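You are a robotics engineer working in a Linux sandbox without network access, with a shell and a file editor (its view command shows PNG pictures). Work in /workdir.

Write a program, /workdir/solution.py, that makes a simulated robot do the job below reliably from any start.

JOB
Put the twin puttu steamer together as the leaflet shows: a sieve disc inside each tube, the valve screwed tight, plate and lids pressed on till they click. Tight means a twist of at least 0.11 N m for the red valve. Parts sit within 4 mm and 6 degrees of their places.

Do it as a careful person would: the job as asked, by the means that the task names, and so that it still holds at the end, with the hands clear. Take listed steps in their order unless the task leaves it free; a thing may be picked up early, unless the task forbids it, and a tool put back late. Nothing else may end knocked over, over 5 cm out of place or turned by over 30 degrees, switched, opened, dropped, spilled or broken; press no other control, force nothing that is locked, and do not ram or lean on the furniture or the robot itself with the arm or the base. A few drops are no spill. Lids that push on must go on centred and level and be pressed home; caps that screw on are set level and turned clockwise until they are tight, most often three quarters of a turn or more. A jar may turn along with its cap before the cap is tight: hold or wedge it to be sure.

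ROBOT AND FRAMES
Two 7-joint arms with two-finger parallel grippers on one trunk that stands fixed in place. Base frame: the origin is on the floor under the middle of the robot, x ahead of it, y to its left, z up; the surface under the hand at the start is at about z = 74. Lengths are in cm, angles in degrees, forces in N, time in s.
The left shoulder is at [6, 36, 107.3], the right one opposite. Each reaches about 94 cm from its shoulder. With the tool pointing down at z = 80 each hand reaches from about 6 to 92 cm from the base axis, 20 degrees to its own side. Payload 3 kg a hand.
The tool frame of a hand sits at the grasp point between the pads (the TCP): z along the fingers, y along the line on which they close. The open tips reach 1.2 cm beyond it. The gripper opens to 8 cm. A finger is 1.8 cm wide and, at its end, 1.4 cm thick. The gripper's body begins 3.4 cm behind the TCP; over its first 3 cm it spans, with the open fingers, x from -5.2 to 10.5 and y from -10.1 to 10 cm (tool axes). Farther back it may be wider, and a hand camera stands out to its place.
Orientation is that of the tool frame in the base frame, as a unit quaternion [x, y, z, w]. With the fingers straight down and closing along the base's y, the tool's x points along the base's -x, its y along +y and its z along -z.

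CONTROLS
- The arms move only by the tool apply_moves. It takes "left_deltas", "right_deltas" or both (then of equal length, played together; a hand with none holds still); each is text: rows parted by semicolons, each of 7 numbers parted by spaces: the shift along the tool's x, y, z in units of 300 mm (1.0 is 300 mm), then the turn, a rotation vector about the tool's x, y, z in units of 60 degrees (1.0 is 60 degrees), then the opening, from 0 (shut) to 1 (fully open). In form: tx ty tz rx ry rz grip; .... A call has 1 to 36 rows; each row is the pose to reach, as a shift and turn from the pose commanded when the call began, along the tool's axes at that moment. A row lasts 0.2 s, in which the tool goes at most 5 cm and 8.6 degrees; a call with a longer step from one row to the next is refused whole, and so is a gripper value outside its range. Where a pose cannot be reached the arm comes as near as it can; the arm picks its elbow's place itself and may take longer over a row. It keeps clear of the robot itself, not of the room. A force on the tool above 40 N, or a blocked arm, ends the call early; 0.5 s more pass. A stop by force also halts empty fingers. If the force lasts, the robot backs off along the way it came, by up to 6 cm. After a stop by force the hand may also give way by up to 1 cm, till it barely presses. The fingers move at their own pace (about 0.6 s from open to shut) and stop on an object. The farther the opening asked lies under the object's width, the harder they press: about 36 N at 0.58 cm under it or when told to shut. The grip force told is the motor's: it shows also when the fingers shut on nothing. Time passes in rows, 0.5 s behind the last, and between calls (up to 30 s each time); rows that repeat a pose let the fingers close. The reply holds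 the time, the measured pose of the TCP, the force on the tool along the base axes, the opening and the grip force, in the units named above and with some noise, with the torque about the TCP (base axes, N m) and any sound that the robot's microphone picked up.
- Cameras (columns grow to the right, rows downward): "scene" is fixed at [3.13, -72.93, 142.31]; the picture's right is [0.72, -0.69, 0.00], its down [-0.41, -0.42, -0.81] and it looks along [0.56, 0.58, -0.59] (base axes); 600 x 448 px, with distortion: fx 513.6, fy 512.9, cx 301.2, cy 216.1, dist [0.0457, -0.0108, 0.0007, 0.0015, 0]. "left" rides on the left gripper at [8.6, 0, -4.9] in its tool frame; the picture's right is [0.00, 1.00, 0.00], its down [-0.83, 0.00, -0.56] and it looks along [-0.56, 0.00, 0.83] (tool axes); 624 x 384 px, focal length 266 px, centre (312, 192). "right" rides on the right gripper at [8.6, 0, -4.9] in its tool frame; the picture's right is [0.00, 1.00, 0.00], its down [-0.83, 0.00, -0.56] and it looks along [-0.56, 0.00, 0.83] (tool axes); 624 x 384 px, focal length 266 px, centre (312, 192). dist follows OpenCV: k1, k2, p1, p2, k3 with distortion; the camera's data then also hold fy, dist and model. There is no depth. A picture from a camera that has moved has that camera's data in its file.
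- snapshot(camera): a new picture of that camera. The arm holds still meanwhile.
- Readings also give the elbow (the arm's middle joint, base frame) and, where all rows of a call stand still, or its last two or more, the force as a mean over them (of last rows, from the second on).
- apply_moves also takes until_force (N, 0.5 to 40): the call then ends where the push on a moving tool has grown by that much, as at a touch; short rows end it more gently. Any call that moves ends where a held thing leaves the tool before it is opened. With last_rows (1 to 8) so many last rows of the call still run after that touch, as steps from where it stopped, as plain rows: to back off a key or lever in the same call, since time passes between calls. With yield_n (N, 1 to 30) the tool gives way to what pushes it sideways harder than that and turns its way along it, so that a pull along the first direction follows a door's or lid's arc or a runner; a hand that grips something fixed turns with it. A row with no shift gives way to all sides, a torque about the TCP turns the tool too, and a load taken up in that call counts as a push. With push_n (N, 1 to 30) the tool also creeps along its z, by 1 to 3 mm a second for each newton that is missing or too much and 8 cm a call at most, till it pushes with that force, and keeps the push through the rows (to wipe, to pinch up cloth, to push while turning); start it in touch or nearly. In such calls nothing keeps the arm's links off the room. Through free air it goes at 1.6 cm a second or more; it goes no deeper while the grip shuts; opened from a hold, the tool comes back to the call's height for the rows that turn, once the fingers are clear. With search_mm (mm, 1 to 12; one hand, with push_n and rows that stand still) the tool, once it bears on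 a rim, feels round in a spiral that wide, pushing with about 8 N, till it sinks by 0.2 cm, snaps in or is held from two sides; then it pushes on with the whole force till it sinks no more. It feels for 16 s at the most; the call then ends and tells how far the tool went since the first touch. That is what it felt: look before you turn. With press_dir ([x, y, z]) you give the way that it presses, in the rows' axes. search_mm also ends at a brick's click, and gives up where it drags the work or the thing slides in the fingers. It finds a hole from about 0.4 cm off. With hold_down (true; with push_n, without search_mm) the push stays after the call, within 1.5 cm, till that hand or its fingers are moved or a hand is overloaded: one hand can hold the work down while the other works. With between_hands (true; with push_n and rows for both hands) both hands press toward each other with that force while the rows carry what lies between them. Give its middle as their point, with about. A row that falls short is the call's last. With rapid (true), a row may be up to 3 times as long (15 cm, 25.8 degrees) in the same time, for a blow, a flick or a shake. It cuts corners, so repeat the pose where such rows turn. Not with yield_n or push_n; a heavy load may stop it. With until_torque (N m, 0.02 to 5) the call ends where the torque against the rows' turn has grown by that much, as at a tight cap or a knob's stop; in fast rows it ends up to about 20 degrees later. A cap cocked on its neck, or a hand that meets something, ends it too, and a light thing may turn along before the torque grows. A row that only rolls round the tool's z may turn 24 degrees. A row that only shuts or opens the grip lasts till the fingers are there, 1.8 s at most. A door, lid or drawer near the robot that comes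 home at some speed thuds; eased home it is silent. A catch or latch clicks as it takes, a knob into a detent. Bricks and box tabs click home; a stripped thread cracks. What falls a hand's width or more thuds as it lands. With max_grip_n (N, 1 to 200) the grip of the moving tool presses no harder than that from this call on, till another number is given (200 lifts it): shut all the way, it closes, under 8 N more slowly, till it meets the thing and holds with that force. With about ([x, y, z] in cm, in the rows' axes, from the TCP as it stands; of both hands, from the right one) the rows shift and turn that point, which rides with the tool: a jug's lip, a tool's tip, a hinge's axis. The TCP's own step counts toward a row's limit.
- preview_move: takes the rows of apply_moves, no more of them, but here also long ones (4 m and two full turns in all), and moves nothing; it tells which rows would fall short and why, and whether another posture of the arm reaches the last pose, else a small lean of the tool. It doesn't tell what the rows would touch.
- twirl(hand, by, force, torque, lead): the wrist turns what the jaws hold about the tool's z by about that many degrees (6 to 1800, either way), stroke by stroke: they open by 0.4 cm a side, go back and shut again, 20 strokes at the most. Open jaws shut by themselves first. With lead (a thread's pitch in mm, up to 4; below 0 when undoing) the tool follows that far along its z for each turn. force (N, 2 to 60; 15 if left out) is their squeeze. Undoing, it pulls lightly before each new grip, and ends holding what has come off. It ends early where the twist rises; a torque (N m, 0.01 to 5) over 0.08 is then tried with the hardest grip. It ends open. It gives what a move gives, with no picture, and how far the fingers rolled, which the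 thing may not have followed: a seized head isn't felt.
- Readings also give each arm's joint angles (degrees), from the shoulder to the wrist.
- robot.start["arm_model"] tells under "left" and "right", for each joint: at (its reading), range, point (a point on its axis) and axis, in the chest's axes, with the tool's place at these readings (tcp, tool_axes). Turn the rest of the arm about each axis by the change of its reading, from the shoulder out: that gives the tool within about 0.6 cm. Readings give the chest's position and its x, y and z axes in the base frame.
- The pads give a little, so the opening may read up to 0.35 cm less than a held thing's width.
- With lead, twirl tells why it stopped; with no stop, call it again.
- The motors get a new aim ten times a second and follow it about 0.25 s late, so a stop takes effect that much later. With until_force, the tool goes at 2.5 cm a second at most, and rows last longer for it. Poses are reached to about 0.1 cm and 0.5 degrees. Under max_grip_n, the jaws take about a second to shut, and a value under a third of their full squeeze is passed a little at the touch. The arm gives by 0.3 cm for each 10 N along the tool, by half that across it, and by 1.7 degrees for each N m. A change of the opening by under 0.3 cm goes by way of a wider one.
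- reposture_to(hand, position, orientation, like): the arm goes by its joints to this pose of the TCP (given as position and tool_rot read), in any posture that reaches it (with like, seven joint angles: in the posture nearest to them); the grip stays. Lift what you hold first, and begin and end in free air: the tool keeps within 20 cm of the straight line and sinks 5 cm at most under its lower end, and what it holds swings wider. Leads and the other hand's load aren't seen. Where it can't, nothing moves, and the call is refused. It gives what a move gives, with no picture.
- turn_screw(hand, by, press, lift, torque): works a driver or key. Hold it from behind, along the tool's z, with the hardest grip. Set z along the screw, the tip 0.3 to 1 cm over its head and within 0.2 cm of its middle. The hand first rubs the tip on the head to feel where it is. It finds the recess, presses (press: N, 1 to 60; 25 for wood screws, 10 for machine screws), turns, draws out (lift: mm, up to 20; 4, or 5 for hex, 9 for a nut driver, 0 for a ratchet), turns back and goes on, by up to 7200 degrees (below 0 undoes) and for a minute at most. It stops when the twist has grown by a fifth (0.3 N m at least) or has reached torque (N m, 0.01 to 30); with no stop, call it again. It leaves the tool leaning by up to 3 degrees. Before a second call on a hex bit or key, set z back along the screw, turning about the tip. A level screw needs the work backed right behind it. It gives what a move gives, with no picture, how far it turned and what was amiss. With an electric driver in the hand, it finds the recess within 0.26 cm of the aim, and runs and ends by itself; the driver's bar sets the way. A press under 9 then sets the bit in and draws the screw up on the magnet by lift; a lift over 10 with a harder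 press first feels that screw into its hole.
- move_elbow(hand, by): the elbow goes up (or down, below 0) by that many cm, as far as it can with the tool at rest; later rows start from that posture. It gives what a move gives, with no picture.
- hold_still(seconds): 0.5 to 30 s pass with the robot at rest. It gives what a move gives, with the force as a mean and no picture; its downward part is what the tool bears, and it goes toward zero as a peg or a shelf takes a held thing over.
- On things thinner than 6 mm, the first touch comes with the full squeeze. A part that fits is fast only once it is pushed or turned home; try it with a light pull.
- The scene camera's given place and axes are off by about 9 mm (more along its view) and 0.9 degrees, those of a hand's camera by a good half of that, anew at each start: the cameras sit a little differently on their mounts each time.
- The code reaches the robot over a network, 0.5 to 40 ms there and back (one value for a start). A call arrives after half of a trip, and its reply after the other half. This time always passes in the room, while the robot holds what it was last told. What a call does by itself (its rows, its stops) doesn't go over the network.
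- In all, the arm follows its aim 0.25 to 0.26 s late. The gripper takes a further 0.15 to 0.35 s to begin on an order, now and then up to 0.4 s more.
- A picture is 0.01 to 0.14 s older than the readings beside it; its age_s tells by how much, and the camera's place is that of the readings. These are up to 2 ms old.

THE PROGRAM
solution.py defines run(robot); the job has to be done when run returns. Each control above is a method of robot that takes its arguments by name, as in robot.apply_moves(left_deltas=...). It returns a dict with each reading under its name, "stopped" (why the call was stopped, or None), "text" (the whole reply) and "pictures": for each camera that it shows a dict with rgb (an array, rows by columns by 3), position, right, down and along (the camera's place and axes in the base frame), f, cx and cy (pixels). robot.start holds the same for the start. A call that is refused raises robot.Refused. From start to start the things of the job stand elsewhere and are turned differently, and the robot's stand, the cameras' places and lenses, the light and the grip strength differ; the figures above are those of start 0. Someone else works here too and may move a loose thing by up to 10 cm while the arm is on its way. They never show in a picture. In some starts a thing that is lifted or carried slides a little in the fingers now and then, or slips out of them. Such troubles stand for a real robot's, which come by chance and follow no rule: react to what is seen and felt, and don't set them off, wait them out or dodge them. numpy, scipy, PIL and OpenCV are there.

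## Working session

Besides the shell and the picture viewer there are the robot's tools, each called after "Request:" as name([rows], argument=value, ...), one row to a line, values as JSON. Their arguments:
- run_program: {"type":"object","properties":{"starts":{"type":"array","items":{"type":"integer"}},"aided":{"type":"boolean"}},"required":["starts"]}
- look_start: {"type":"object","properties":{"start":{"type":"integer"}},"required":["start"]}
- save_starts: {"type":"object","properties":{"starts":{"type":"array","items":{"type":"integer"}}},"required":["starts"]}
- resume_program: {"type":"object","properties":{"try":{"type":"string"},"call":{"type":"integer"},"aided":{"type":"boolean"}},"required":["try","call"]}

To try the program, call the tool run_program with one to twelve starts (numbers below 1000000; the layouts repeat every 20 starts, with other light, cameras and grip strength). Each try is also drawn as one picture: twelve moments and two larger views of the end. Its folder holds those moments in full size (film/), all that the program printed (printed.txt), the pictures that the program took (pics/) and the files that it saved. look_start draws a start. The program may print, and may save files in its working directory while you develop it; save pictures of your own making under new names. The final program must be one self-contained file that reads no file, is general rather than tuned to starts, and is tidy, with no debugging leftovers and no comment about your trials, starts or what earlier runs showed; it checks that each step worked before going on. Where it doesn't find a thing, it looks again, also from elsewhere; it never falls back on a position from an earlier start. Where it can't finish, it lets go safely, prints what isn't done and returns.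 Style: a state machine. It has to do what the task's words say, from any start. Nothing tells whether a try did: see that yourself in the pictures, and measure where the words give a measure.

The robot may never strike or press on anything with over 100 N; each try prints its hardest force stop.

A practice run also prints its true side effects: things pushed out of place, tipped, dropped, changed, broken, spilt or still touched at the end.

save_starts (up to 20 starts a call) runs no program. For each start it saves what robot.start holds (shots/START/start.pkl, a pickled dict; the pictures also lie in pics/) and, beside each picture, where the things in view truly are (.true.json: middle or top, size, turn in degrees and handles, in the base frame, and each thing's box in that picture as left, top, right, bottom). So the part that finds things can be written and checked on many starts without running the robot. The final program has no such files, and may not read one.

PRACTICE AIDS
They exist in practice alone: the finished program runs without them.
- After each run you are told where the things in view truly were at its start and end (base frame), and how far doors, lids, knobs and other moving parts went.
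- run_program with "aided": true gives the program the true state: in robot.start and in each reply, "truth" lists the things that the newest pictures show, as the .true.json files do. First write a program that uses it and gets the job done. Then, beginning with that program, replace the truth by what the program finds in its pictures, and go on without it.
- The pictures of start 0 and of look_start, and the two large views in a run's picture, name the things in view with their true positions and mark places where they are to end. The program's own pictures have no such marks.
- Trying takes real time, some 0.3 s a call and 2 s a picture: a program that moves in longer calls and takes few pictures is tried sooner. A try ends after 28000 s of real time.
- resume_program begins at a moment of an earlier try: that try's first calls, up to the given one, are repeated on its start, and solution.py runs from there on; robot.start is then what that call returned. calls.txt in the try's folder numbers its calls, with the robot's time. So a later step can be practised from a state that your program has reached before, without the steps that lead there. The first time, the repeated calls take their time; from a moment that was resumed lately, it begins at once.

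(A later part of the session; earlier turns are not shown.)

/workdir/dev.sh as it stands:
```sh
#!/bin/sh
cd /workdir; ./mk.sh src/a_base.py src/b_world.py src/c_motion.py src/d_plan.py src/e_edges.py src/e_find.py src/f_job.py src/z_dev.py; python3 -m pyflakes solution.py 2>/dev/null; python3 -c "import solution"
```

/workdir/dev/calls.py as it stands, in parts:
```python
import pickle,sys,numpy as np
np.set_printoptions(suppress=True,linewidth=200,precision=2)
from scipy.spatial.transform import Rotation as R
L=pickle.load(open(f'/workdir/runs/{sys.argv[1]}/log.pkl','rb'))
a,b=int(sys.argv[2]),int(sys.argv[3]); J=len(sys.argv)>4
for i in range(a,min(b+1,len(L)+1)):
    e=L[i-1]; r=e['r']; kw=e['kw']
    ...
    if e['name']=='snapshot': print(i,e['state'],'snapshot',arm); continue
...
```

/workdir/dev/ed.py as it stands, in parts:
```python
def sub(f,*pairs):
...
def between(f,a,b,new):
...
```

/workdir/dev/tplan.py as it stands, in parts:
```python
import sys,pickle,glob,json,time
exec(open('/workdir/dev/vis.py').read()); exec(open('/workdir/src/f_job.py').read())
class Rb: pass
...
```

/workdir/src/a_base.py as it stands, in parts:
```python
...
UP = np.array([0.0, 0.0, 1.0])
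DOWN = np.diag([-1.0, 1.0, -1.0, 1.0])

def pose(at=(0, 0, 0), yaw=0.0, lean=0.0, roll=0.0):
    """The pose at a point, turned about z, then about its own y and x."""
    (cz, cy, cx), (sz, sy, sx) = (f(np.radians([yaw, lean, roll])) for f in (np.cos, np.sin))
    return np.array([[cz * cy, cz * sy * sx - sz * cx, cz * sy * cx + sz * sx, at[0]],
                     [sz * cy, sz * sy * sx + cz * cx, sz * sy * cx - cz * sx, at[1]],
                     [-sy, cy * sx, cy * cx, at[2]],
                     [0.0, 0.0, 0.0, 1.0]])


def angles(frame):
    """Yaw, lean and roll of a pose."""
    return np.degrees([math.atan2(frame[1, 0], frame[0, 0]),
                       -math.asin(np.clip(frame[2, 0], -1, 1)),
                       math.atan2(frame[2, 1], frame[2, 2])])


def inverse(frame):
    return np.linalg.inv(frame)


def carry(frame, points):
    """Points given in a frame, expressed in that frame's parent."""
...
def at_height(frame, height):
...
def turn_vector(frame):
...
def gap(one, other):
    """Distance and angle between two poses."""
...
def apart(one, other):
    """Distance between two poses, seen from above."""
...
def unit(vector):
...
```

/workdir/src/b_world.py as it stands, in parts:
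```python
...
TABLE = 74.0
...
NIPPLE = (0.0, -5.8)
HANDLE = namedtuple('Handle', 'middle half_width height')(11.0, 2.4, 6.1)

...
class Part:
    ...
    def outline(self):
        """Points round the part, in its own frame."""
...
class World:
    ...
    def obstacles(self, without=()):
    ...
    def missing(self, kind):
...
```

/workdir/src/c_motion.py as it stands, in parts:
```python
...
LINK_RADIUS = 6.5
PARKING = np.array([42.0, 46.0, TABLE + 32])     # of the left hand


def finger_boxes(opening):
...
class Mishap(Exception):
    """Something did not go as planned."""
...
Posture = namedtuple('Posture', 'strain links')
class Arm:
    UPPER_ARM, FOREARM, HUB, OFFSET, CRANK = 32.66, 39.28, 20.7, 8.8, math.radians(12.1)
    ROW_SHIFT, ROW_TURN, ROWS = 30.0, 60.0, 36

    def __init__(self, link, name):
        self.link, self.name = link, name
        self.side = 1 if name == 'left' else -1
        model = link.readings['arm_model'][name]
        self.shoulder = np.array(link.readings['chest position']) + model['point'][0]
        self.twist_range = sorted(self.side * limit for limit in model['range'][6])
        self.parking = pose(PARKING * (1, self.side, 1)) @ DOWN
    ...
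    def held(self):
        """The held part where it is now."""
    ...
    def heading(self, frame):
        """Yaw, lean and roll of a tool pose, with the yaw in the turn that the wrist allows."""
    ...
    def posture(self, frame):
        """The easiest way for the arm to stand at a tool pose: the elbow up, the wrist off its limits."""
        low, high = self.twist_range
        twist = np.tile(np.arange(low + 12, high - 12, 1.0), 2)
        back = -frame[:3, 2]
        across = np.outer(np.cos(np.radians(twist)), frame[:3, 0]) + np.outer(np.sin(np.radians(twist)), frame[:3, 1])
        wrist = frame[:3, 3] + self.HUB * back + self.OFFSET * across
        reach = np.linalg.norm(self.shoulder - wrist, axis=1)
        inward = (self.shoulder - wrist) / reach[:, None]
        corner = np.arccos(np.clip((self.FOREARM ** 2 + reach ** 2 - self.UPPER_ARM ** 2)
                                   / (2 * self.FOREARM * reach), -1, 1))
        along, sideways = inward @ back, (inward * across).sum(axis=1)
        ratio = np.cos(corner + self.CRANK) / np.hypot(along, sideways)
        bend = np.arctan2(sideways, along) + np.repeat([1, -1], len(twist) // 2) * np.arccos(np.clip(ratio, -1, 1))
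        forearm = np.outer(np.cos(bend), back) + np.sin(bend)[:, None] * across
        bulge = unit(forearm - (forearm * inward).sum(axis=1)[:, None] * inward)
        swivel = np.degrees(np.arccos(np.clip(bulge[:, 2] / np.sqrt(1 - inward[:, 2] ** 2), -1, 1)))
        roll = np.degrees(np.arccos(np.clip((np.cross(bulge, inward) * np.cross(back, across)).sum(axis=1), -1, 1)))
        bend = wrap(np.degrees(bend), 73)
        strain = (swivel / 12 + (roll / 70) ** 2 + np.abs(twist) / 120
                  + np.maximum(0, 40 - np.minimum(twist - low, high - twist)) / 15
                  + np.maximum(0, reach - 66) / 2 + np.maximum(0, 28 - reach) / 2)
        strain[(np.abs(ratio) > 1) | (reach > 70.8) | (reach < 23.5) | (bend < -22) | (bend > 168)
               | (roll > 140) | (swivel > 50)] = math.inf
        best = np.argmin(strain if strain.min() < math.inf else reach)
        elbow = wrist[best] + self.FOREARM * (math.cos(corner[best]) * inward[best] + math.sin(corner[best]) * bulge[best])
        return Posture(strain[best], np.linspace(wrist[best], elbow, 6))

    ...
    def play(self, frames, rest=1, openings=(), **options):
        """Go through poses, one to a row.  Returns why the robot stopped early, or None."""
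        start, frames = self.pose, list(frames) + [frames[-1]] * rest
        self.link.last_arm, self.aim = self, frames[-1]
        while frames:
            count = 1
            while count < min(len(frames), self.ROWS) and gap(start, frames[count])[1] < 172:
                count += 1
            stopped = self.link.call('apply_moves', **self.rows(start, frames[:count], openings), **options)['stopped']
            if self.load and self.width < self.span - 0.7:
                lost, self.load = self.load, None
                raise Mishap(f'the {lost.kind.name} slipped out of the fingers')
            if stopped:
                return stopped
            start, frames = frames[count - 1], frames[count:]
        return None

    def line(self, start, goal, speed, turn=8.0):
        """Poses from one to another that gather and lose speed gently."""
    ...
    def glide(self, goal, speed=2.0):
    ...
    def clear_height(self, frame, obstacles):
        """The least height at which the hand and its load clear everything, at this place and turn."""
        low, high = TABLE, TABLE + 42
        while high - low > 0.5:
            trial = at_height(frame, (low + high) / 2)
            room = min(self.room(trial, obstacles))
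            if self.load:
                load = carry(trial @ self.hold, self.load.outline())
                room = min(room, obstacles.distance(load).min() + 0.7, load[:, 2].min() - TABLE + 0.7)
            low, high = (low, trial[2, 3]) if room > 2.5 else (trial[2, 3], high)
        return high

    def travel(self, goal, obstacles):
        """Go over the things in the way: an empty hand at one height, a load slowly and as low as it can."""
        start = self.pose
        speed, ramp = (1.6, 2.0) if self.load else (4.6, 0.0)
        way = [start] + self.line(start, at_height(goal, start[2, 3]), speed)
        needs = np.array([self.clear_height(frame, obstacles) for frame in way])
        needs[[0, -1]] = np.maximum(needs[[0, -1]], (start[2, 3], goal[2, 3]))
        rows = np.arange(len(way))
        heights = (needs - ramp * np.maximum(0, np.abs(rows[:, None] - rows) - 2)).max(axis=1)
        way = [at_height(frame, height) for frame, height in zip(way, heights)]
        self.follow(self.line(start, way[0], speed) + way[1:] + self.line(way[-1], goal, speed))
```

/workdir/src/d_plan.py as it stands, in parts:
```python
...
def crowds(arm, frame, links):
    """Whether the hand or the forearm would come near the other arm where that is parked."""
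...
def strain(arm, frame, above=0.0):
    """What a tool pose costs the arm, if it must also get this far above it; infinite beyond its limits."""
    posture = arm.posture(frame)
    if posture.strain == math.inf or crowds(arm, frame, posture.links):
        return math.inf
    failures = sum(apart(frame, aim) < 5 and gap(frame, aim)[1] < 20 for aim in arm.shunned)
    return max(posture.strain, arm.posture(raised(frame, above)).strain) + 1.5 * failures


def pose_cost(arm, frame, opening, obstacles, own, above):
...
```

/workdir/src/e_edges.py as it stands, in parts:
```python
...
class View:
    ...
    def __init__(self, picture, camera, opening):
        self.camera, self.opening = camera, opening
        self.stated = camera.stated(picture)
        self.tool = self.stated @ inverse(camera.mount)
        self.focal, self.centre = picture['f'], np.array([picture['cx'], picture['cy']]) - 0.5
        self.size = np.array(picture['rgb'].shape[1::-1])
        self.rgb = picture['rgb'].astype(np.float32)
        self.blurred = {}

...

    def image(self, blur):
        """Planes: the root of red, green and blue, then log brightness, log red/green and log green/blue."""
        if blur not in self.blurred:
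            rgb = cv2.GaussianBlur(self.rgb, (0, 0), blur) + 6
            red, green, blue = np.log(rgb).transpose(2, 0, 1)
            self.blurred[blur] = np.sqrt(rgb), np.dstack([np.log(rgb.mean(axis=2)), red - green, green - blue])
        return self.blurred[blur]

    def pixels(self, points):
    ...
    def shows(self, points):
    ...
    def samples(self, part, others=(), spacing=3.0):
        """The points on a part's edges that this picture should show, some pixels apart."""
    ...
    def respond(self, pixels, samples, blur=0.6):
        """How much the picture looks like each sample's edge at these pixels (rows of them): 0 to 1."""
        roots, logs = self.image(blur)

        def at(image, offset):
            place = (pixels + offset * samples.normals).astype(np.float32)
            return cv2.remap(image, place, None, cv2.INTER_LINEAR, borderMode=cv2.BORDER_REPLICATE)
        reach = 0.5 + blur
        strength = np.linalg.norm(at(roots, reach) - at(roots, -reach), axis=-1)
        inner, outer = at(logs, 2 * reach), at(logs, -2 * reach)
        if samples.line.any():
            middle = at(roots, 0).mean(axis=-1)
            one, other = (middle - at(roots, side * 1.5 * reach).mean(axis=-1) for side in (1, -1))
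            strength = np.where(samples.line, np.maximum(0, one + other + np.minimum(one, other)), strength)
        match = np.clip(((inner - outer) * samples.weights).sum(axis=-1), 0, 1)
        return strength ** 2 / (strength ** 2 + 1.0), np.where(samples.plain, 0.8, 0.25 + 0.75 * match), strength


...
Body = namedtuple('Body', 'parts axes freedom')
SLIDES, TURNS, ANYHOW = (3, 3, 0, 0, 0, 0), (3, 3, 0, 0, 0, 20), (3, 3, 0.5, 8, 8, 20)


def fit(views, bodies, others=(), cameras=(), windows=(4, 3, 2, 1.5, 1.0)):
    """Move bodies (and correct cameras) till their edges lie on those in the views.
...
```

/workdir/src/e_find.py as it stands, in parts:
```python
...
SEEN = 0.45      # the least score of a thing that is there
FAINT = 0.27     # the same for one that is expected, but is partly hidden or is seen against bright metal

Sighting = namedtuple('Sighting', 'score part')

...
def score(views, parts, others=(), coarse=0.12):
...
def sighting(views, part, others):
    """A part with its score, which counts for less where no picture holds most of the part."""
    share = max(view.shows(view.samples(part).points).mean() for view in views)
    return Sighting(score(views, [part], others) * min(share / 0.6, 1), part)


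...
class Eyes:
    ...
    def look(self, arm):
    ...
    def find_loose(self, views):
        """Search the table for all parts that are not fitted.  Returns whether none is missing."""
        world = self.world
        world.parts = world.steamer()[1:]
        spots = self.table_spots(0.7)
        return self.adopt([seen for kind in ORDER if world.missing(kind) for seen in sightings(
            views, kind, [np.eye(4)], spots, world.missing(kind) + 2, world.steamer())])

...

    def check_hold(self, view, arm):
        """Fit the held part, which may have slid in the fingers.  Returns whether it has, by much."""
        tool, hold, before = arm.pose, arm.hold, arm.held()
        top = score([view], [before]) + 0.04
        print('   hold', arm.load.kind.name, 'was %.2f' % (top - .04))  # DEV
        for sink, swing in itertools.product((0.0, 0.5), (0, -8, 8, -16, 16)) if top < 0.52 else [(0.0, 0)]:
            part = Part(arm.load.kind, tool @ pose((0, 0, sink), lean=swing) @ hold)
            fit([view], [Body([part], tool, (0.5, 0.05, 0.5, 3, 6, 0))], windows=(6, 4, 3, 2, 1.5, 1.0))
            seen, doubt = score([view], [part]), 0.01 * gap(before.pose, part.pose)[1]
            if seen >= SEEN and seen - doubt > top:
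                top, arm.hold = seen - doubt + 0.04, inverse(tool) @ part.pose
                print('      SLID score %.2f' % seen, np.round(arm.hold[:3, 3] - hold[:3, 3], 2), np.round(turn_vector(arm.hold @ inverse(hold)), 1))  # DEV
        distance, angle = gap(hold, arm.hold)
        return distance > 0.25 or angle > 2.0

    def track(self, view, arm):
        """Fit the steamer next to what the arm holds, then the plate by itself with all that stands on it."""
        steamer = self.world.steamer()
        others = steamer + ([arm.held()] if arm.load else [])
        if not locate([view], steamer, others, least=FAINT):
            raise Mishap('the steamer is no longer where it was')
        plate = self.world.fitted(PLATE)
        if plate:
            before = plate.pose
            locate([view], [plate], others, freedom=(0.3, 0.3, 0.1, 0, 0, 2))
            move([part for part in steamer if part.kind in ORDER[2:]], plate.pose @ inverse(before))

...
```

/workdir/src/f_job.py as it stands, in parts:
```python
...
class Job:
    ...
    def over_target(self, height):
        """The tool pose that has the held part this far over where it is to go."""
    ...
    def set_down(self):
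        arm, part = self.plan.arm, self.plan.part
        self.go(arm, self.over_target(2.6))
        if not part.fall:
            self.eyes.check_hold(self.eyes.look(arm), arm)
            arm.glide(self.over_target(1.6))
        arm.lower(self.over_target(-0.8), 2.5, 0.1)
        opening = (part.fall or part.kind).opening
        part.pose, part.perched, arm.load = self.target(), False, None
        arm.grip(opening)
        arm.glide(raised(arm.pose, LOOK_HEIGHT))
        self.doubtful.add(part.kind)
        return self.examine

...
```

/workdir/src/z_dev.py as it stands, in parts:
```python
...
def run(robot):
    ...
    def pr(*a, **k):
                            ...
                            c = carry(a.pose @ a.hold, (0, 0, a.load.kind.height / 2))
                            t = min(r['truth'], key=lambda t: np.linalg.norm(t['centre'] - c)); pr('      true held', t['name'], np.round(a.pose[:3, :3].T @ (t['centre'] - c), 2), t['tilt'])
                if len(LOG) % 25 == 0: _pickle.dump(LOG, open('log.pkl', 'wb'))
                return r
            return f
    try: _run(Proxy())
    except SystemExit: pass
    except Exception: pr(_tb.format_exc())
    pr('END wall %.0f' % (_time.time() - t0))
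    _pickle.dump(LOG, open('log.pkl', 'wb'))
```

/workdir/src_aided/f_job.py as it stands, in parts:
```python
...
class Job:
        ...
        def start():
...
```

```bash
cd /workdir; python3 dev/calls.py 026_start83 462 470 j | cut -c1-300; python3 dev/calls.py 026_start83 564 570 j | cut -c1-300; python3 dev/calls.py 026_start81 329 335 j | cut -c1-300; grep -n "^\[\(38[6-9]\|39[0-9]\|40[0-9]\|41[0-9]\) " runs/026_start81/out.txt | cut -c1-150;  sed -n 1,14p runs/026_start85/out.txt | cut -c1-200
```

```text
462 grasp apply right 9 {'until_force': 4.0} t1514 [55.05, -7.05, 76.69] [135.   0.   0.] w 7.96 F [-0.3, 0.7, -0.1] T [-0.04, 0.01, 0.0]   ([-3.0, 40.5, 31.3, 118.6, -40.3, 31.8, -77.2], [31.93, -32.98, 126.72])
463 grasp apply right 7 {} t1517 [55.04, -7.08, 76.69] [135.   0.  -0.] w 5.08 F [0.8, 0.1, 0.6] T [0.0, 0.03, -0.01]   ([-3.0, 40.4, 31.3, 118.8, -40.4, 31.5, -77.0], [32.13, -33.02, 126.81])
464 set_down apply right 36 {} t1524 [50.1, -4.27, 111.32] [138.  38.  72.] w 5.07 F [0.3, 0.0, -2.2] T [-0.04, 0.0, 0.02]   ([43.6, 65.3, 11.1, 23.1, -50.9, 164.1, -93.1], [27.91, -12.79, 113.11])
465 set_down apply right 12 {} t1527 [41.81, 3.81, 102.14] [136.  38.  73.] w 5.07 F [-1.2, 0.6, -0.8] T [-0.04, -0.03, -0.01]   ([61.9, 67.3, -27.9, 34.5, 0.9, 156.3, -76.4], [24.56, -9.54, 112.81])
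466 recover apply right 19 {} t1534 [41.68, 19.43, 79.23] [60.  0. -0.] w 5.07 F [-0.1, 0.1, -0.3] T [-0.03, 0.03, 0.02]   ([86.9, 48.6, -33.1, 98.6, 35.9, 44.2, -23.8], [11.98, -8.2, 123.08])
467 recover apply right 35 {'until_force': 2.5} t1540 [41.4, 19.75, 76.69] [60.  0.  0.] w 5.07 F [-0.3, -0.5, 0.6] T [0.04, -0.01, 0.02]  stopped in row 27 (right hand): the force on the tool changed by as much as was asked; the commanded pose now lies on the row's line, as far along as the tool go
468 recover apply right 3 {} t1542 [41.45, 19.66, 76.68] [60.  0.  0.] w 7.96 F [-0.2, -0.8, -0.6] T [0.0, -0.01, 0.04]   ([85.6, 51.3, -31.0, 97.4, 36.7, 42.2, -23.9], [12.54, -7.23, 121.4])
469 recover apply right 8 {} t1545 [41.42, 19.58, 85.68] [60.  0.  0.] w 7.96 F [-0.9, 0.9, 0.4] T [-0.03, -0.02, 0.02]   ([89.7, 41.7, -36.5, 100.3, 31.6, 48.9, -21.3], [11.03, -10.11, 126.6])
470 recover apply right 26 {} t1552 [41.7, -46.12, 105.9] [ 0. -0.  0.] w 7.96 F [1.1, 0.8, 0.0] T [-0.02, 0.01, -0.04]   ([46.9, -55.1, -54.2, 147.5, -42.9, 76.8, 20.1], [-4.91, -57.43, 129.53])
564 grasp apply left 9 {'until_force': 4.0} t1912 [50.77, 39.92, 76.71] [0. 0. 0.] w 7.96 F [0.2, 0.3, -0.2] T [0.0, 0.02, 0.0]   ([-49.0, 30.3, 35.4, 140.7, -52.1, 21.9, 32.6], [23.86, 49.27, 131.03])
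565 grasp apply left 7 {} t1915 [50.77, 39.93, 76.72] [ 0. -0.  0.] w 5.06 F [0.1, 0.4, 0.2] T [-0.01, 0.0, 0.02]   ([-49.0, 30.3, 35.4, 140.7, -52.1, 21.9, 32.6], [23.86, 49.27, 131.03])
566 set_down apply left 28 {} t1922 [43.97, 44.12, 88.37] [45. 90. 45.] w 5.06 F [0.8, -0.4, -0.9] T [0.04, 0.04, 0.0]   ([-37.3, 56.1, 35.5, 92.6, -19.5, 133.2, 16.3], [32.79, 50.46, 119.52])
567 set_down apply left 34 {'until_force': 2.5} t1928 [44.0, 44.06, 85.86] [-153.   90. -153.] w 5.06 F [0.2, 0.2, 0.0] T [0.02, -0.03, -0.01]  stopped in row 27 (left hand): the force on the tool changed by as much as was asked; the commanded pose now lies on the row's line, as far along as the too
568 set_down apply left 3 {} t1930 [44.0, 44.06, 85.85] [-153.   90. -154.] w 7.96 F [-0.1, 0.1, -0.2] T [-0.02, 0.0, -0.02]   ([-36.9, 59.7, 35.0, 90.7, -20.3, 132.2, 16.8], [33.45, 50.72, 117.34])
569 set_down apply left 8 {} t1933 [43.98, 44.01, 94.81] [-135.   90. -135.] w 7.96 F [-0.2, -0.1, 0.0] T [0.0, -0.02, 0.0]   ([-39.5, 49.3, 38.4, 94.6, -16.1, 137.8, 16.4], [31.05, 49.94, 123.1])
570 examine apply left 36 {} t1941 [43.05, 43.0, 94.49] [52. 10. -0.] w 7.96 F [0.6, -0.1, 0.3] T [0.01, -0.01, 0.02]   ([-77.0, -30.2, 65.3, 150.7, 39.2, 59.3, 9.3], [10.36, 21.54, 136.38])
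329 grasp apply left 8 {'until_force': 4.0} t1025 [36.01, 15.02, 76.79] [-29.  -0.   0.] w 7.97 F [-0.5, 0.2, -0.6] T [0.0, 0.0, 0.02]   ([46.4, 17.0, -6.0, 158.7, 22.4, 4.6, -10.9], [18.63, 24.14, 135.38])
330 grasp apply left 7 {} t1028 [36.01, 15.02, 76.79] [-29.  -0.   0.] w 5.12 F [-0.6, -0.2, 0.4] T [0.0, 0.01, 0.02]   ([46.4, 17.0, -6.0, 158.7, 22.4, 4.6, -10.9], [18.63, 24.14, 135.38])
331 set_down apply left 26 {} t1035 [40.02, 28.11, 88.32] [45. 90. 45.] w 5.12 F [-0.1, -0.1, -0.6] T [0.01, 0.0, 0.03]   ([31.8, 46.8, -26.1, 103.8, 15.7, 125.7, -9.7], [31.73, 24.17, 123.47])
332 set_down apply left 35 {'until_force': 2.5} t1041 [40.03, 27.89, 85.76] [45. 90. 45.] w 5.12 F [-0.7, 1.0, 0.2] T [0.03, 0.0, -0.03]  stopped in row 28 (left hand): the force on the tool changed by as much as was asked; the commanded pose now lies on the row's line, as far along as the tool got 
333 set_down apply left 3 {} t1044 [40.03, 27.89, 85.76] [45. 90. 45.] w 8.0 F [-0.1, 0.3, -0.9] T [0.03, -0.01, -0.01]   ([31.1, 50.1, -24.9, 102.3, 16.7, 124.0, -9.7], [32.92, 23.98, 121.78])
334 set_down apply left 8 {} t1046 [40.06, 27.91, 94.68] [45. 90. 45.] w 8.0 F [-0.4, -0.5, 0.1] T [-0.01, 0.01, 0.0]   ([32.1, 38.7, -26.6, 105.8, 13.7, 130.7, -7.3], [29.24, 25.65, 127.12])
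335 examine apply left 17 {} t1051 [38.78, 27.39, 94.55] [26. 10.  0.] w 8.0 F [-0.7, 0.2, 0.0] T [0.0, -0.01, 0.0]   ([44.1, -24.4, -34.2, 159.5, -9.3, 49.4, 46.1], [4.28, 44.1, 138.94])
217:[386 1186s]     lid 0.86 [ 34.3 -26.4  75.5] tilt 0  False
218:[386 1186s] == lid right 0 cost 0.1 [-15.   0.   0.] [33.  0. -0.]
219:[388 1192s]    locate ['lid'] 1 score 0.88 [ 0.  0. -0.] turn 0.0 
220:[390 1195s]    locate ['lid'] 1 score 0.82 [-0.03  0.02 -0.  ] turn 0.0 
221:[394 1202s]    locate ['lid'] 1 score 0.62 [ 0.02 -0.02  0.  ] turn 0.0 
222:[396 1211s]       true held tube lid [ 0.01 -0.03  0.01] 0
223:[396 1211s]    hold lid was 0.49
224:[396 1211s]       SLID score 0.57 [ 0.25 -0.07 -0.13] [ 1.   1.4 -0. ]
225:[396 1211s]    locate ['pot', 'gasket'] 8 score 0.69 [ 0.03  0.01 -0.  ] turn 0.0 
226:[396 1211s]    locate ['plate'] 1 score 0.71 [-0.01  0.   -0.02] turn 0.1 
227:[398 1215s]       true held tube lid [-0.23  0.07  0.11] 2
228:[398 1215s]    hold lid was 0.51
229:[398 1215s]    locate ['pot', 'gasket'] 8 score 0.68 [0.03 0.01 0.  ] turn 0.1 
230:[398 1215s]    locate ['plate'] 1 score 0.65 [-0.   -0.    0.01] turn 0.1 
231:[398 1215s]    locate ['tube'] 1 score 0.67 [-0.01 -0.    0.  ] turn 0.0 
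232:[400 1220s]    seat lid True off [-0.01 -0.06  1.08] [0.8, -0.2, -0.8]
233:[402 1222s]       true held tube lid [-0.19  0.05  0.09] 2
234:[402 1222s]    hold lid was 0.52
235:[402 1222s]    locate ['pot', 'gasket'] 8 score 0.67 [-0.02 -0.01 -0.  ] turn 0.1 
236:[402 1222s]    locate ['plate'] 1 score 0.64 [-0.    0.01 -0.  ] turn 0.2 
237:[402 1222s]    locate ['tube'] 1 score 0.64 [-0.   -0.01  0.  ] turn 0.0 
238:[404 1228s]    seat lid True off [ 0.06 -0.01  1.12] [0.4, -1.3, 0.4]
239:[406 1229s]       true held tube lid [-0.2   0.12  0.1 ] 2
240:[406 1229s]    hold lid was 0.52
241:[406 1229s]    locate ['pot', 'gasket'] 8 score 0.68 [ 0.   -0.01  0.  ] turn 0.1 
242:[406 1229s]    locate ['plate'] 1 score 0.66 [-0.01  0.    0.  ] turn 0.1 
243:[406 1229s]    locate ['tube'] 1 score 0.68 [0.01 0.   0.  ] turn 0.0 
244:[408 1234s]    seat lid True off [0.1  0.1  1.11] [-0.3, -0.3, -0.1]
245:[410 1236s]       true held tube lid [-0.19  0.06  0.09] 2
246:[410 1236s]    hold lid was 0.52
247:[410 1236s]    locate ['pot', 'gasket'] 8 score 0.70 [ 0.01 -0.   -0.  ] turn 0.2 
248:[410 1236s]    locate ['plate'] 1 score 0.64 [ 0.    0.01 -0.02] turn 0.2 
249:[410 1236s]    locate ['tube'] 1 score 0.70 [-0.  0.  0.] turn 0.0 
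250:[412 1241s]    seat lid True off [0.04 0.25 1.14] [0.6, 0.7, 0.1]
251:[414 1242s]       true held tube lid [-0.15  0.08  0.06] 1
252:[414 1242s]    hold lid was 0.49
253:[414 1242s]    locate ['pot', 'gasket'] 8 score 0.68 [-0.04 -0.01  0.  ] turn 0.1 
254:[414 1242s]    locate ['plate'] 1 score 0.63 [-0.01  0.    0.  ] turn 0.0 
255:[414 1242s]    locate ['tube'] 1 score 0.66 [ 0. -0.  0.] turn 0.0 
256:[416 1249s] heard snap
257:[416 1249s]    seat lid True off [-0.22 -0.12  0.19] [1.3, -1.6, 1.1]
258:[419 1253s]    locate ['lid'] 1 score 0.65 [0.05 0.09 0.01] turn 0.6 
259:[419 1253s]    home lid True [0.05 0.09 0.01] tilt 0.6
260:[419 1253s]    locate ['lid'] 1 score 0.65 [0.07 0.1  0.  ] turn 0.0 
261:[419 1253s] == lid right 1 cost 2.6 [15. 12.  0.] [33. 12. -0.]
[30 63s]    calibrated [0.77 0.8  0.79 0.75 0.75 0.82 0.83 0.74] [ 0.56 -0.12  0.03 -0.18  0.13  0.12] [-0.16 -0.33 -0.2   0.66  0.29  0.33]
[31 70s]    locate ['pot'] 1 score 0.75 [ 0.01 -0.   -0.  ] turn 0.0 
[31 70s]     lid 0.94 [ 68.9 -31.1  75.5] tilt 0  False
[31 70s]     lid 0.90 [ 42.3 -27.2  75.5] tilt 0  False
[31 70s]     gasket 0.86 [ 82.7 -26.2  74.7] tilt 0  False
[31 70s]     sieve 0.79 [83.  13.5 75.8] tilt 0  False
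[31 70s]     valve 0.78 [76.7 21.6 75.3] tilt 0  False
[31 70s]     plate 0.78 [49.4 10.9 75.8] tilt 0  False
[31 70s]     sieve 0.78 [ 77.1 -10.1  75.8] tilt 0  False
[31 70s]     gasket 0.73 [ 82.5 -26.   74.7] tilt 0  True
[31 70s]     tube 0.71 [ 86.1 -46.3  80.7] tilt 0  False
[31 70s]     sieve 0.45 [ 42.5 -26.9  75.8] tilt 0  True
[47 126s]    locate ['pot'] 1 score 0.76 [ 0.01  0.   -0.  ] turn 0.0 
[47 126s]     lid 0.95 [ 68.9 -31.1  75.5] tilt 0  False
```

```bash
cd /workdir; python3 - <<'E'
exec(open('dev/ed.py').read())
between('src/a_base.py','def pose(','def inverse','''def pose(at=(0, 0, 0), yaw=0.0, lean=0.0, roll=0.0):
    """The pose at a point, turned about z (yaw), then about its own x (roll) and y (lean)."""
    (cz, cy, cx), (sz, sy, sx) = (f(np.radians([yaw, lean, roll])) for f in (np.cos, np.sin))
    return np.array([[cz * cy - sz * sx * sy, -sz * cx, cz * sy + sz * sx * cy, at[0]],
                     [sz * cy + cz * sx * sy, cz * cx, sz * sy - cz * sx * cy, at[1]],
                     [-cx * sy, sx, cx * cy, at[2]],
                     [0.0, 0.0, 0.0, 1.0]])


def angles(frame):
    """Yaw, lean and roll of a pose."""
    return np.degrees([math.atan2(-frame[0, 1], frame[1, 1]),
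                       math.atan2(-frame[2, 0], frame[2, 2]),
                       math.asin(np.clip(frame[2, 1], -1, 1))])


''')
sub('src/b_world.py',("(11.0, 2.4, 6.1)","(11.0, 2.4, 6.7)"))
sub('src/c_motion.py',
("""        return Posture(strain[best], np.linspace(wrist[best], elbow, 6))""",
"""        links = np.linspace(wrist[best], elbow, 6)
        return Posture(strain[best], np.vstack([links, links[:3] + self.FORK * np.cross(across[best], back)]))"""),
("    UPPER_ARM, FOREARM, HUB, OFFSET, CRANK = 32.66, 39.28, 20.7, 8.8, math.radians(12.1)\n",
"""    UPPER_ARM, FOREARM, CRANK = 32.66, 39.28, math.radians(12.1)
    HUB, OFFSET = 20.7, 8.8      # the wrist's place behind the TCP and off the tool's axis
    FORK = 6.5                   # the forearm reaches the wrist from this far to one side
"""),
("bulge = unit(forearm","outward = unit(forearm"),("bulge[:, 2]","outward[:, 2]"),("np.cross(bulge, inward)","np.cross(outward, inward)"),("* bulge[best])","* outward[best])"),
("""        if stopped:
            raise Mishap(f'the {self.name} hand was {stopped}')""","""        if stopped:
            self.shunned += [frames[-1]] * MOST_FAILURES
            raise Mishap(f'the {self.name} hand was {stopped}')"""),
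("PARKING = np.array([42.0, 46.0, TABLE + 32])     # of the left hand\n","PARKING = np.array([42.0, 46.0, TABLE + 32])     # of the left hand\nMOST_FAILURES = 3                                # at one pose\n"),
("""                load = carry(trial @ self.hold, self.load.outline())
                room = min(room, obstacles.distance(load).min() + 0.7, load[:, 2].min() - TABLE + 0.7)
""","""                outline = carry(self.hold, self.load.outline())
                load, swing = carry(trial, outline), 0.35 * np.abs(outline[:, :1]) * UP
                room = min(room, obstacles.distance(load - swing).min() + 0.7, load[:, 2].min() - TABLE + 0.7)
"""),
('''"""The least height at which the hand and its load clear everything, at this place and turn."""''',
 '''"""The least height, at this place and turn, at which the hand clears all, and its load even if it swings."""'''),
("""        way = [start] + self.line(start, at_height(goal, start[2, 3]), speed)
""","""        way, level = [start], at_height(goal, start[2, 3])
        for station in (self.steeper(start), self.steeper(level), level):
            way += self.line(way[-1], station, speed) if max(gap(way[-1], station)) > 0.01 else []
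"""),
("""    def travel(self, goal, obstacles):""","""    def steeper(self, frame):
        \"\"\"The pose with no more lean than the wrist can keep while it turns.\"\"\"
        yaw, lean, roll = self.heading(frame)
        return pose(frame[:3, 3], yaw, np.clip(lean, -36, 30), roll) @ DOWN

    def travel(self, goal, obstacles):"""))
sub('src/d_plan.py',
("""    if posture.strain == math.inf or crowds(arm, frame, posture.links):
        return math.inf
    failures = sum(apart(frame, aim) < 5 and gap(frame, aim)[1] < 20 for aim in arm.shunned)
""","""    failures = sum(apart(frame, aim) < 5 and gap(frame, aim)[1] < 20 for aim in arm.shunned)
    if posture.strain == math.inf or failures >= MOST_FAILURES or crowds(arm, frame, posture.links):
        return math.inf
"""))
sub('src/e_edges.py',
("self.rgb = picture['rgb'].astype(np.float32)","self.rgb = picture['rgb']"),
("""            rgb = cv2.GaussianBlur(self.rgb, (0, 0), blur) + 6
            red, green, blue = np.log(rgb).transpose(2, 0, 1)
            self.blurred[blur] = np.sqrt(rgb), np.dstack([np.log(rgb.mean(axis=2)), red - green, green - blue])
        return self.blurred[blur]
""","""            rgb = cv2.GaussianBlur(self.rgb.astype(np.float32), (0, 0), blur)[::stride, ::stride] + 6
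            red, green, blue = np.log(rgb).transpose(2, 0, 1)
            self.blurred[blur] = np.sqrt(rgb), np.dstack([np.log(rgb.mean(axis=2)), red - green, green - blue])
        return self.blurred[blur]
"""),
("    def image(self, blur):","    def image(self, blur, stride=1):"),
("""        roots, logs = self.image(blur)

        def at(image, offset):
            place = (pixels + offset * samples.normals).astype(np.float32)
""","""        stride = max(1, round(blur * 0.8))
        roots, logs = self.image(blur, stride)

        def at(image, offset):
            place = (pixels + offset * samples.normals).astype(np.float32) / stride
"""))
sub('src/e_find.py',
("    share = max(view.shows(view.samples(part).points).mean() for view in views)\n",
 "    shown = [view.shows(view.samples(part).points) for view in views]\n    share = max(some.sum() / max(len(some), 1) for some in shown)\n"),
("world.missing(kind) + 2,","world.missing(kind) + 4,"),
("FAINT = 0.27     # the same for one that is expected, but is partly hidden or is seen against bright metal\n",
 "FAINT = 0.27     # the same for one that is expected, but is partly hidden or is seen against bright metal\nLOST = 0.2       # a held thing that scores less is not in the fingers as it was taken\n"))
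between('src/e_find.py','    def check_hold','    def track','''    def check_hold(self, view, arm):
        """Fit the held part, which may have slid in the fingers.  Returns whether it has, by much."""
        tool, hold, before = arm.pose, arm.hold, arm.held()
        top = plainest = score([view], [before])
        print('   hold', arm.load.kind.name, 'was %.2f' % top)  # DEV
        for sink, swing in itertools.product((0.0, 0.5), (0, -8, 8, -16, 16)) if top < 0.48 else [(0.0, 0)]:
            part = Part(arm.load.kind, tool @ pose((0, 0, sink), lean=swing) @ hold)
            fit([view], [Body([part], tool, IN_HAND)], windows=(6, 4, 3, 2, 1.5, 1.0))
            seen, doubt = score([view], [part]), 0.01 * gap(before.pose, part.pose)[1]
            plainest = max(plainest, seen)
            if seen >= SEEN and seen - doubt > top + 0.04:
                top, arm.hold = seen - doubt, inverse(tool) @ part.pose
                print('      SLID score %.2f' % seen, np.round(arm.hold[:3, 3] - hold[:3, 3], 2), np.round(turn_vector(arm.hold @ inverse(hold)), 1))  # DEV
        if plainest < LOST or gap(arm.taken @ arm.hold, arm.load.pose)[1] > 15:
            raise Mishap(f'the {arm.load.kind.name} has swung in the fingers')
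        distance, angle = gap(hold, arm.hold)
        return distance > 0.25 or angle > 2.0

''')
sub('src/e_edges.py',("SLIDES, TURNS, ANYHOW = (3, 3, 0, 0, 0, 0), (3, 3, 0, 0, 0, 20), (3, 3, 0.5, 8, 8, 20)\n",
 "SLIDES, TURNS, ANYHOW = (3, 3, 0, 0, 0, 0), (3, 3, 0, 0, 0, 20), (3, 3, 0.5, 8, 8, 20)\nIN_HAND = (0.04, 0.04, 0.5, 3, 6, 0)\n"))
sub('src/f_job.py',("""            self.eyes.check_hold(self.eyes.look(arm), arm)
            arm.glide(self.over_target(1.6))
""","""            with suppress(Mishap):
                self.eyes.check_hold(self.eyes.look(arm), arm)
            arm.glide(self.over_target(1.6))
"""))
sub('src/z_dev.py',("pr('END wall %.0f' % (_time.time() - t0))","import resource; pr('END wall %.0f cpu %.0f rss %.0f' % (_time.time() - t0, _time.process_time(), resource.getrusage(0).ru_maxrss / 1e3))"))
E
./dev.sh; python3 - <<'E'
import sys; sys.path.insert(0,'/workdir')
from solution import *
for a in ((30,95,2),(-170,-40,-5),(10,90,0),(0,131,0)):
    f=pose((0,0,0),*a); print(angles(f),np.allclose(f[:3,:3],Rotation.from_euler('ZXY',[a[0],a[2],a[1]],degrees=True).as_matrix()))
E
(python3 dev/tplan.py 0 1 2 3 4 5 6 7 8 9 > /tmp/p1.txt 2>&1 & python3 dev/tplan.py 10 11 12 13 14 15 16 17 18 19 > /tmp/p2.txt 2>&1; wait); cat /tmp/p1.txt /tmp/p2.txt | cut -c1-230
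```

```text
[30. 95.  2.] True
[-170.  -40.   -5.] True
[10. 90.  0.] True
[  0. 131.   0.] True
0 9 True 2.9s g:r -0 c0.3 | p:l -0 c5.1 | v:l -0 c0.2 | H:l lean-28 c4.0 | s:l -0 c0.1 | s:l -0 c0.2 | t:r -0 c0.1 | t:r -0 c0.5 | l:r -0 c0.1 | l:r -0 c0.1
1 9 True 4.3s g:r -0 c0.1 | p:r -0 c4.3 | v:l -12 c4.4 | H:l lean-35 c3.6 | s:l -0 c0.1 | s:r -0 c0.2 | t:r -0 c0.1 | t:r -0 c0.5 | l:r -0 c0.1 | l:r 12 c3.4
2 9 True 3.1s g:r -0 c0.1 | p:l -0 c8.3 | v:l -0 c1.3 | H:l lean-28 c6.8 | s:l -0 c0.1 | s:r -0 c0.4 | t:r -0 c0.1 | t:r -0 c0.2 | l:r -0 c0.1 | l:r -0 c0.1
3 9 True 3.9s g:r -0 c4.1 | p:l -0 c4.7 | v:l -0 c1.0 | H:r lean-35 c3.9 | s:l -0 c0.1 | s:l -12 c1.9 | t:r -12 c1.6 | t:r 24 c10.2 | l:l -0 c0.6 | l:r -12 c2.0
4 9 True 3.8s g:r -0 c0.2 | p:l -0 c8.1 | v:l -0 c0.1 | H:l lean-28 c6.7 | s:l -0 c2.3 | s:l -12 c3.9 | t:r -0 c0.0 | t:r -0 c0.5 | l:r -0 c0.1 | l:r -0 c0.1
5 9 True 4.1s g:r -0 c0.3 | p:l -0 c5.7 | v:l -0 c0.2 | H:l lean-35 c4.7 | s:l -12 c2.7 | s:r -0 c3.9 | t:r -0 c0.1 | t:r -12 c3.4 | l:r -0 c0.1 | l:r 24 c3.6
6 9 True 4.7s g:r -0 c0.5 | p:r -0 c6.2 | v:l -0 c1.7 | H:l lean-35 c5.5 | s:l -0 c0.6 | s:l -12 c3.3 | t:r -0 c0.1 | t:r -0 c0.7 | l:r -0 c0.1 | l:r 12 c3.4
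7 9 True 4.9s g:r -0 c0.2 | p:l -0 c6.6 | v:l -0 c1.3 | H:l lean-22 c5.2 | s:l -0 c0.1 | s:l -0 c2.5 | t:r -0 c0.1 | t:r -0 c0.7 | l:r -0 c0.1 | l:r -0 c0.3
8 9 True 3.6s g:r -0 c0.7 | p:l -0 c4.5 | v:l -0 c0.1 | H:l lean-28 c3.7 | s:l -0 c0.4 | s:l -0 c0.3 | t:r -0 c0.1 | t:r -0 c0.7 | l:r -0 c0.1 | l:r -0 c0.1
9 9 True 6.3s g:r -0 c0.1 | p:l -0 c13.2 | v:l -0 c0.1 | ASIDE t:l -0 c0.1 | H:l lean-28 c7.0 | s:l -0 c0.1 | s:l -12 c3.3 | t:r -0 c0.1 | t:l -0 c0.4 | l:r -0 c0.1 | l:r 12 c2.1
10 9 True 4.1s g:r -0 c0.2 | p:l -0 c5.4 | v:l 12 c2.9 | H:l lean-43 c4.8 | s:l -0 c1.7 | s:l -12 c3.6 | t:r -0 c0.0 | t:r -0 c0.7 | l:r -0 c0.0 | l:r 12 c1.9
11 9 False 3.2s g:r -0 c0.7 | p:l -0 c5.1 | v:l -0 c0.2 | H:l lean-22 c4.5 | s:l -12 c1.9 | s:l -12 c4.4 | t:l -0 c0.1 | t:r -0 c0.6 | l:r -0 c0.1 | l:r -0 c0.2
12 9 True 2.6s g:r -0 c0.1 | p:l -0 c6.0 | v:l -0 c0.2 | H:l lean-35 c4.8 | s:r -0 c0.1 | s:l -12 c2.0 | t:r -0 c0.1 | t:l -0 c1.0 | l:r -0 c0.1 | l:r -0 c1.0
13 9 True 3.0s g:r -0 c0.1 | p:l -0 c6.4 | v:l -24 c7.2 | H:l lean-43 c5.4 | s:l -0 c0.1 | s:l -0 c1.3 | t:l -0 c0.1 | t:r -0 c0.7 | l:r -0 c0.1 | l:r -0 c0.5
14 9 True 2.8s g:r -0 c0.1 | p:l -0 c6.6 | v:l -0 c0.2 | H:l lean-22 c5.3 | s:l -0 c0.1 | s:r -0 c0.4 | t:r -0 c0.1 | t:l -0 c0.4 | l:r -0 c0.1 | l:r -0 c0.2
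15 9 True 3.3s g:r -0 c0.1 | p:l -0 c6.3 | v:l -0 c0.7 | H:l lean-43 c4.9 | s:l -0 c0.0 | s:l -0 c0.2 | t:l -0 c0.1 | t:r -0 c0.7 | l:r -0 c0.1 | l:r -0 c0.2
16 9 True 3.8s g:r -0 c0.1 | p:r -0 c5.4 | v:l -0 c0.8 | H:l lean-28 c4.8 | s:l -0 c0.1 | s:l 12 c3.2 | t:r -0 c0.0 | t:r -0 c0.5 | l:r -0 c0.0 | l:r -0 c0.1
17 9 True 3.3s g:r -0 c0.1 | p:r -0 c8.5 | v:l -0 c0.2 | H:r lean-28 c7.4 | s:l -0 c0.2 | s:l -0 c1.3 | t:r -0 c0.1 | t:l -0 c1.7 | l:r -0 c0.1 | l:r -0 c0.1
18 9 True 3.4s g:r -0 c0.2 | p:l -0 c6.3 | v:l -0 c0.0 | H:l lean-28 c5.6 | s:l -0 c0.3 | s:l -0 c0.3 | t:r -0 c0.1 | t:r -0 c1.0 | l:r -0 c0.0 | l:r -0 c0.4
19 9 True 4.6s g:r -0 c1.2 | p:l -0 c5.9 | v:l -0 c0.1 | H:r lean-28 c4.5 | s:l -0 c0.1 | s:l -0 c0.3 | t:r -0 c0.1 | t:r -12 c1.9 | l:r -0 c0.1 | l:r -0 c0.1
```

```bash
cd /workdir; ls; wc -l src/*; cat mk.sh dev.sh; free -m; nproc
```

```text
dev
dev.sh
mk.sh
pics
runs
shots
solution.py
src
src_018
src_025
src_aided
start0
view
   97 src/a_base.py
  192 src/b_world.py
  290 src/c_motion.py
  163 src/d_plan.py
  286 src/e_edges.py
  284 src/e_find.py
   51 src/e_truth.py
  456 src/f_job.py
   48 src/z_dev.py
 1867 total
#!/bin/bash
cd /workdir; cat "$@" > solution.py
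#!/bin/sh
cd /workdir; ./mk.sh src/a_base.py src/b_world.py src/c_motion.py src/d_plan.py src/e_edges.py src/e_find.py src/f_job.py src/z_dev.py; python3 -m pyflakes solution.py 2>/dev/null; python3 -c "import solution"
               total        used        free      shared  buff/cache   available
Mem:            3984         280        3514          13         408        3704
Swap:              0           0           0
2
```

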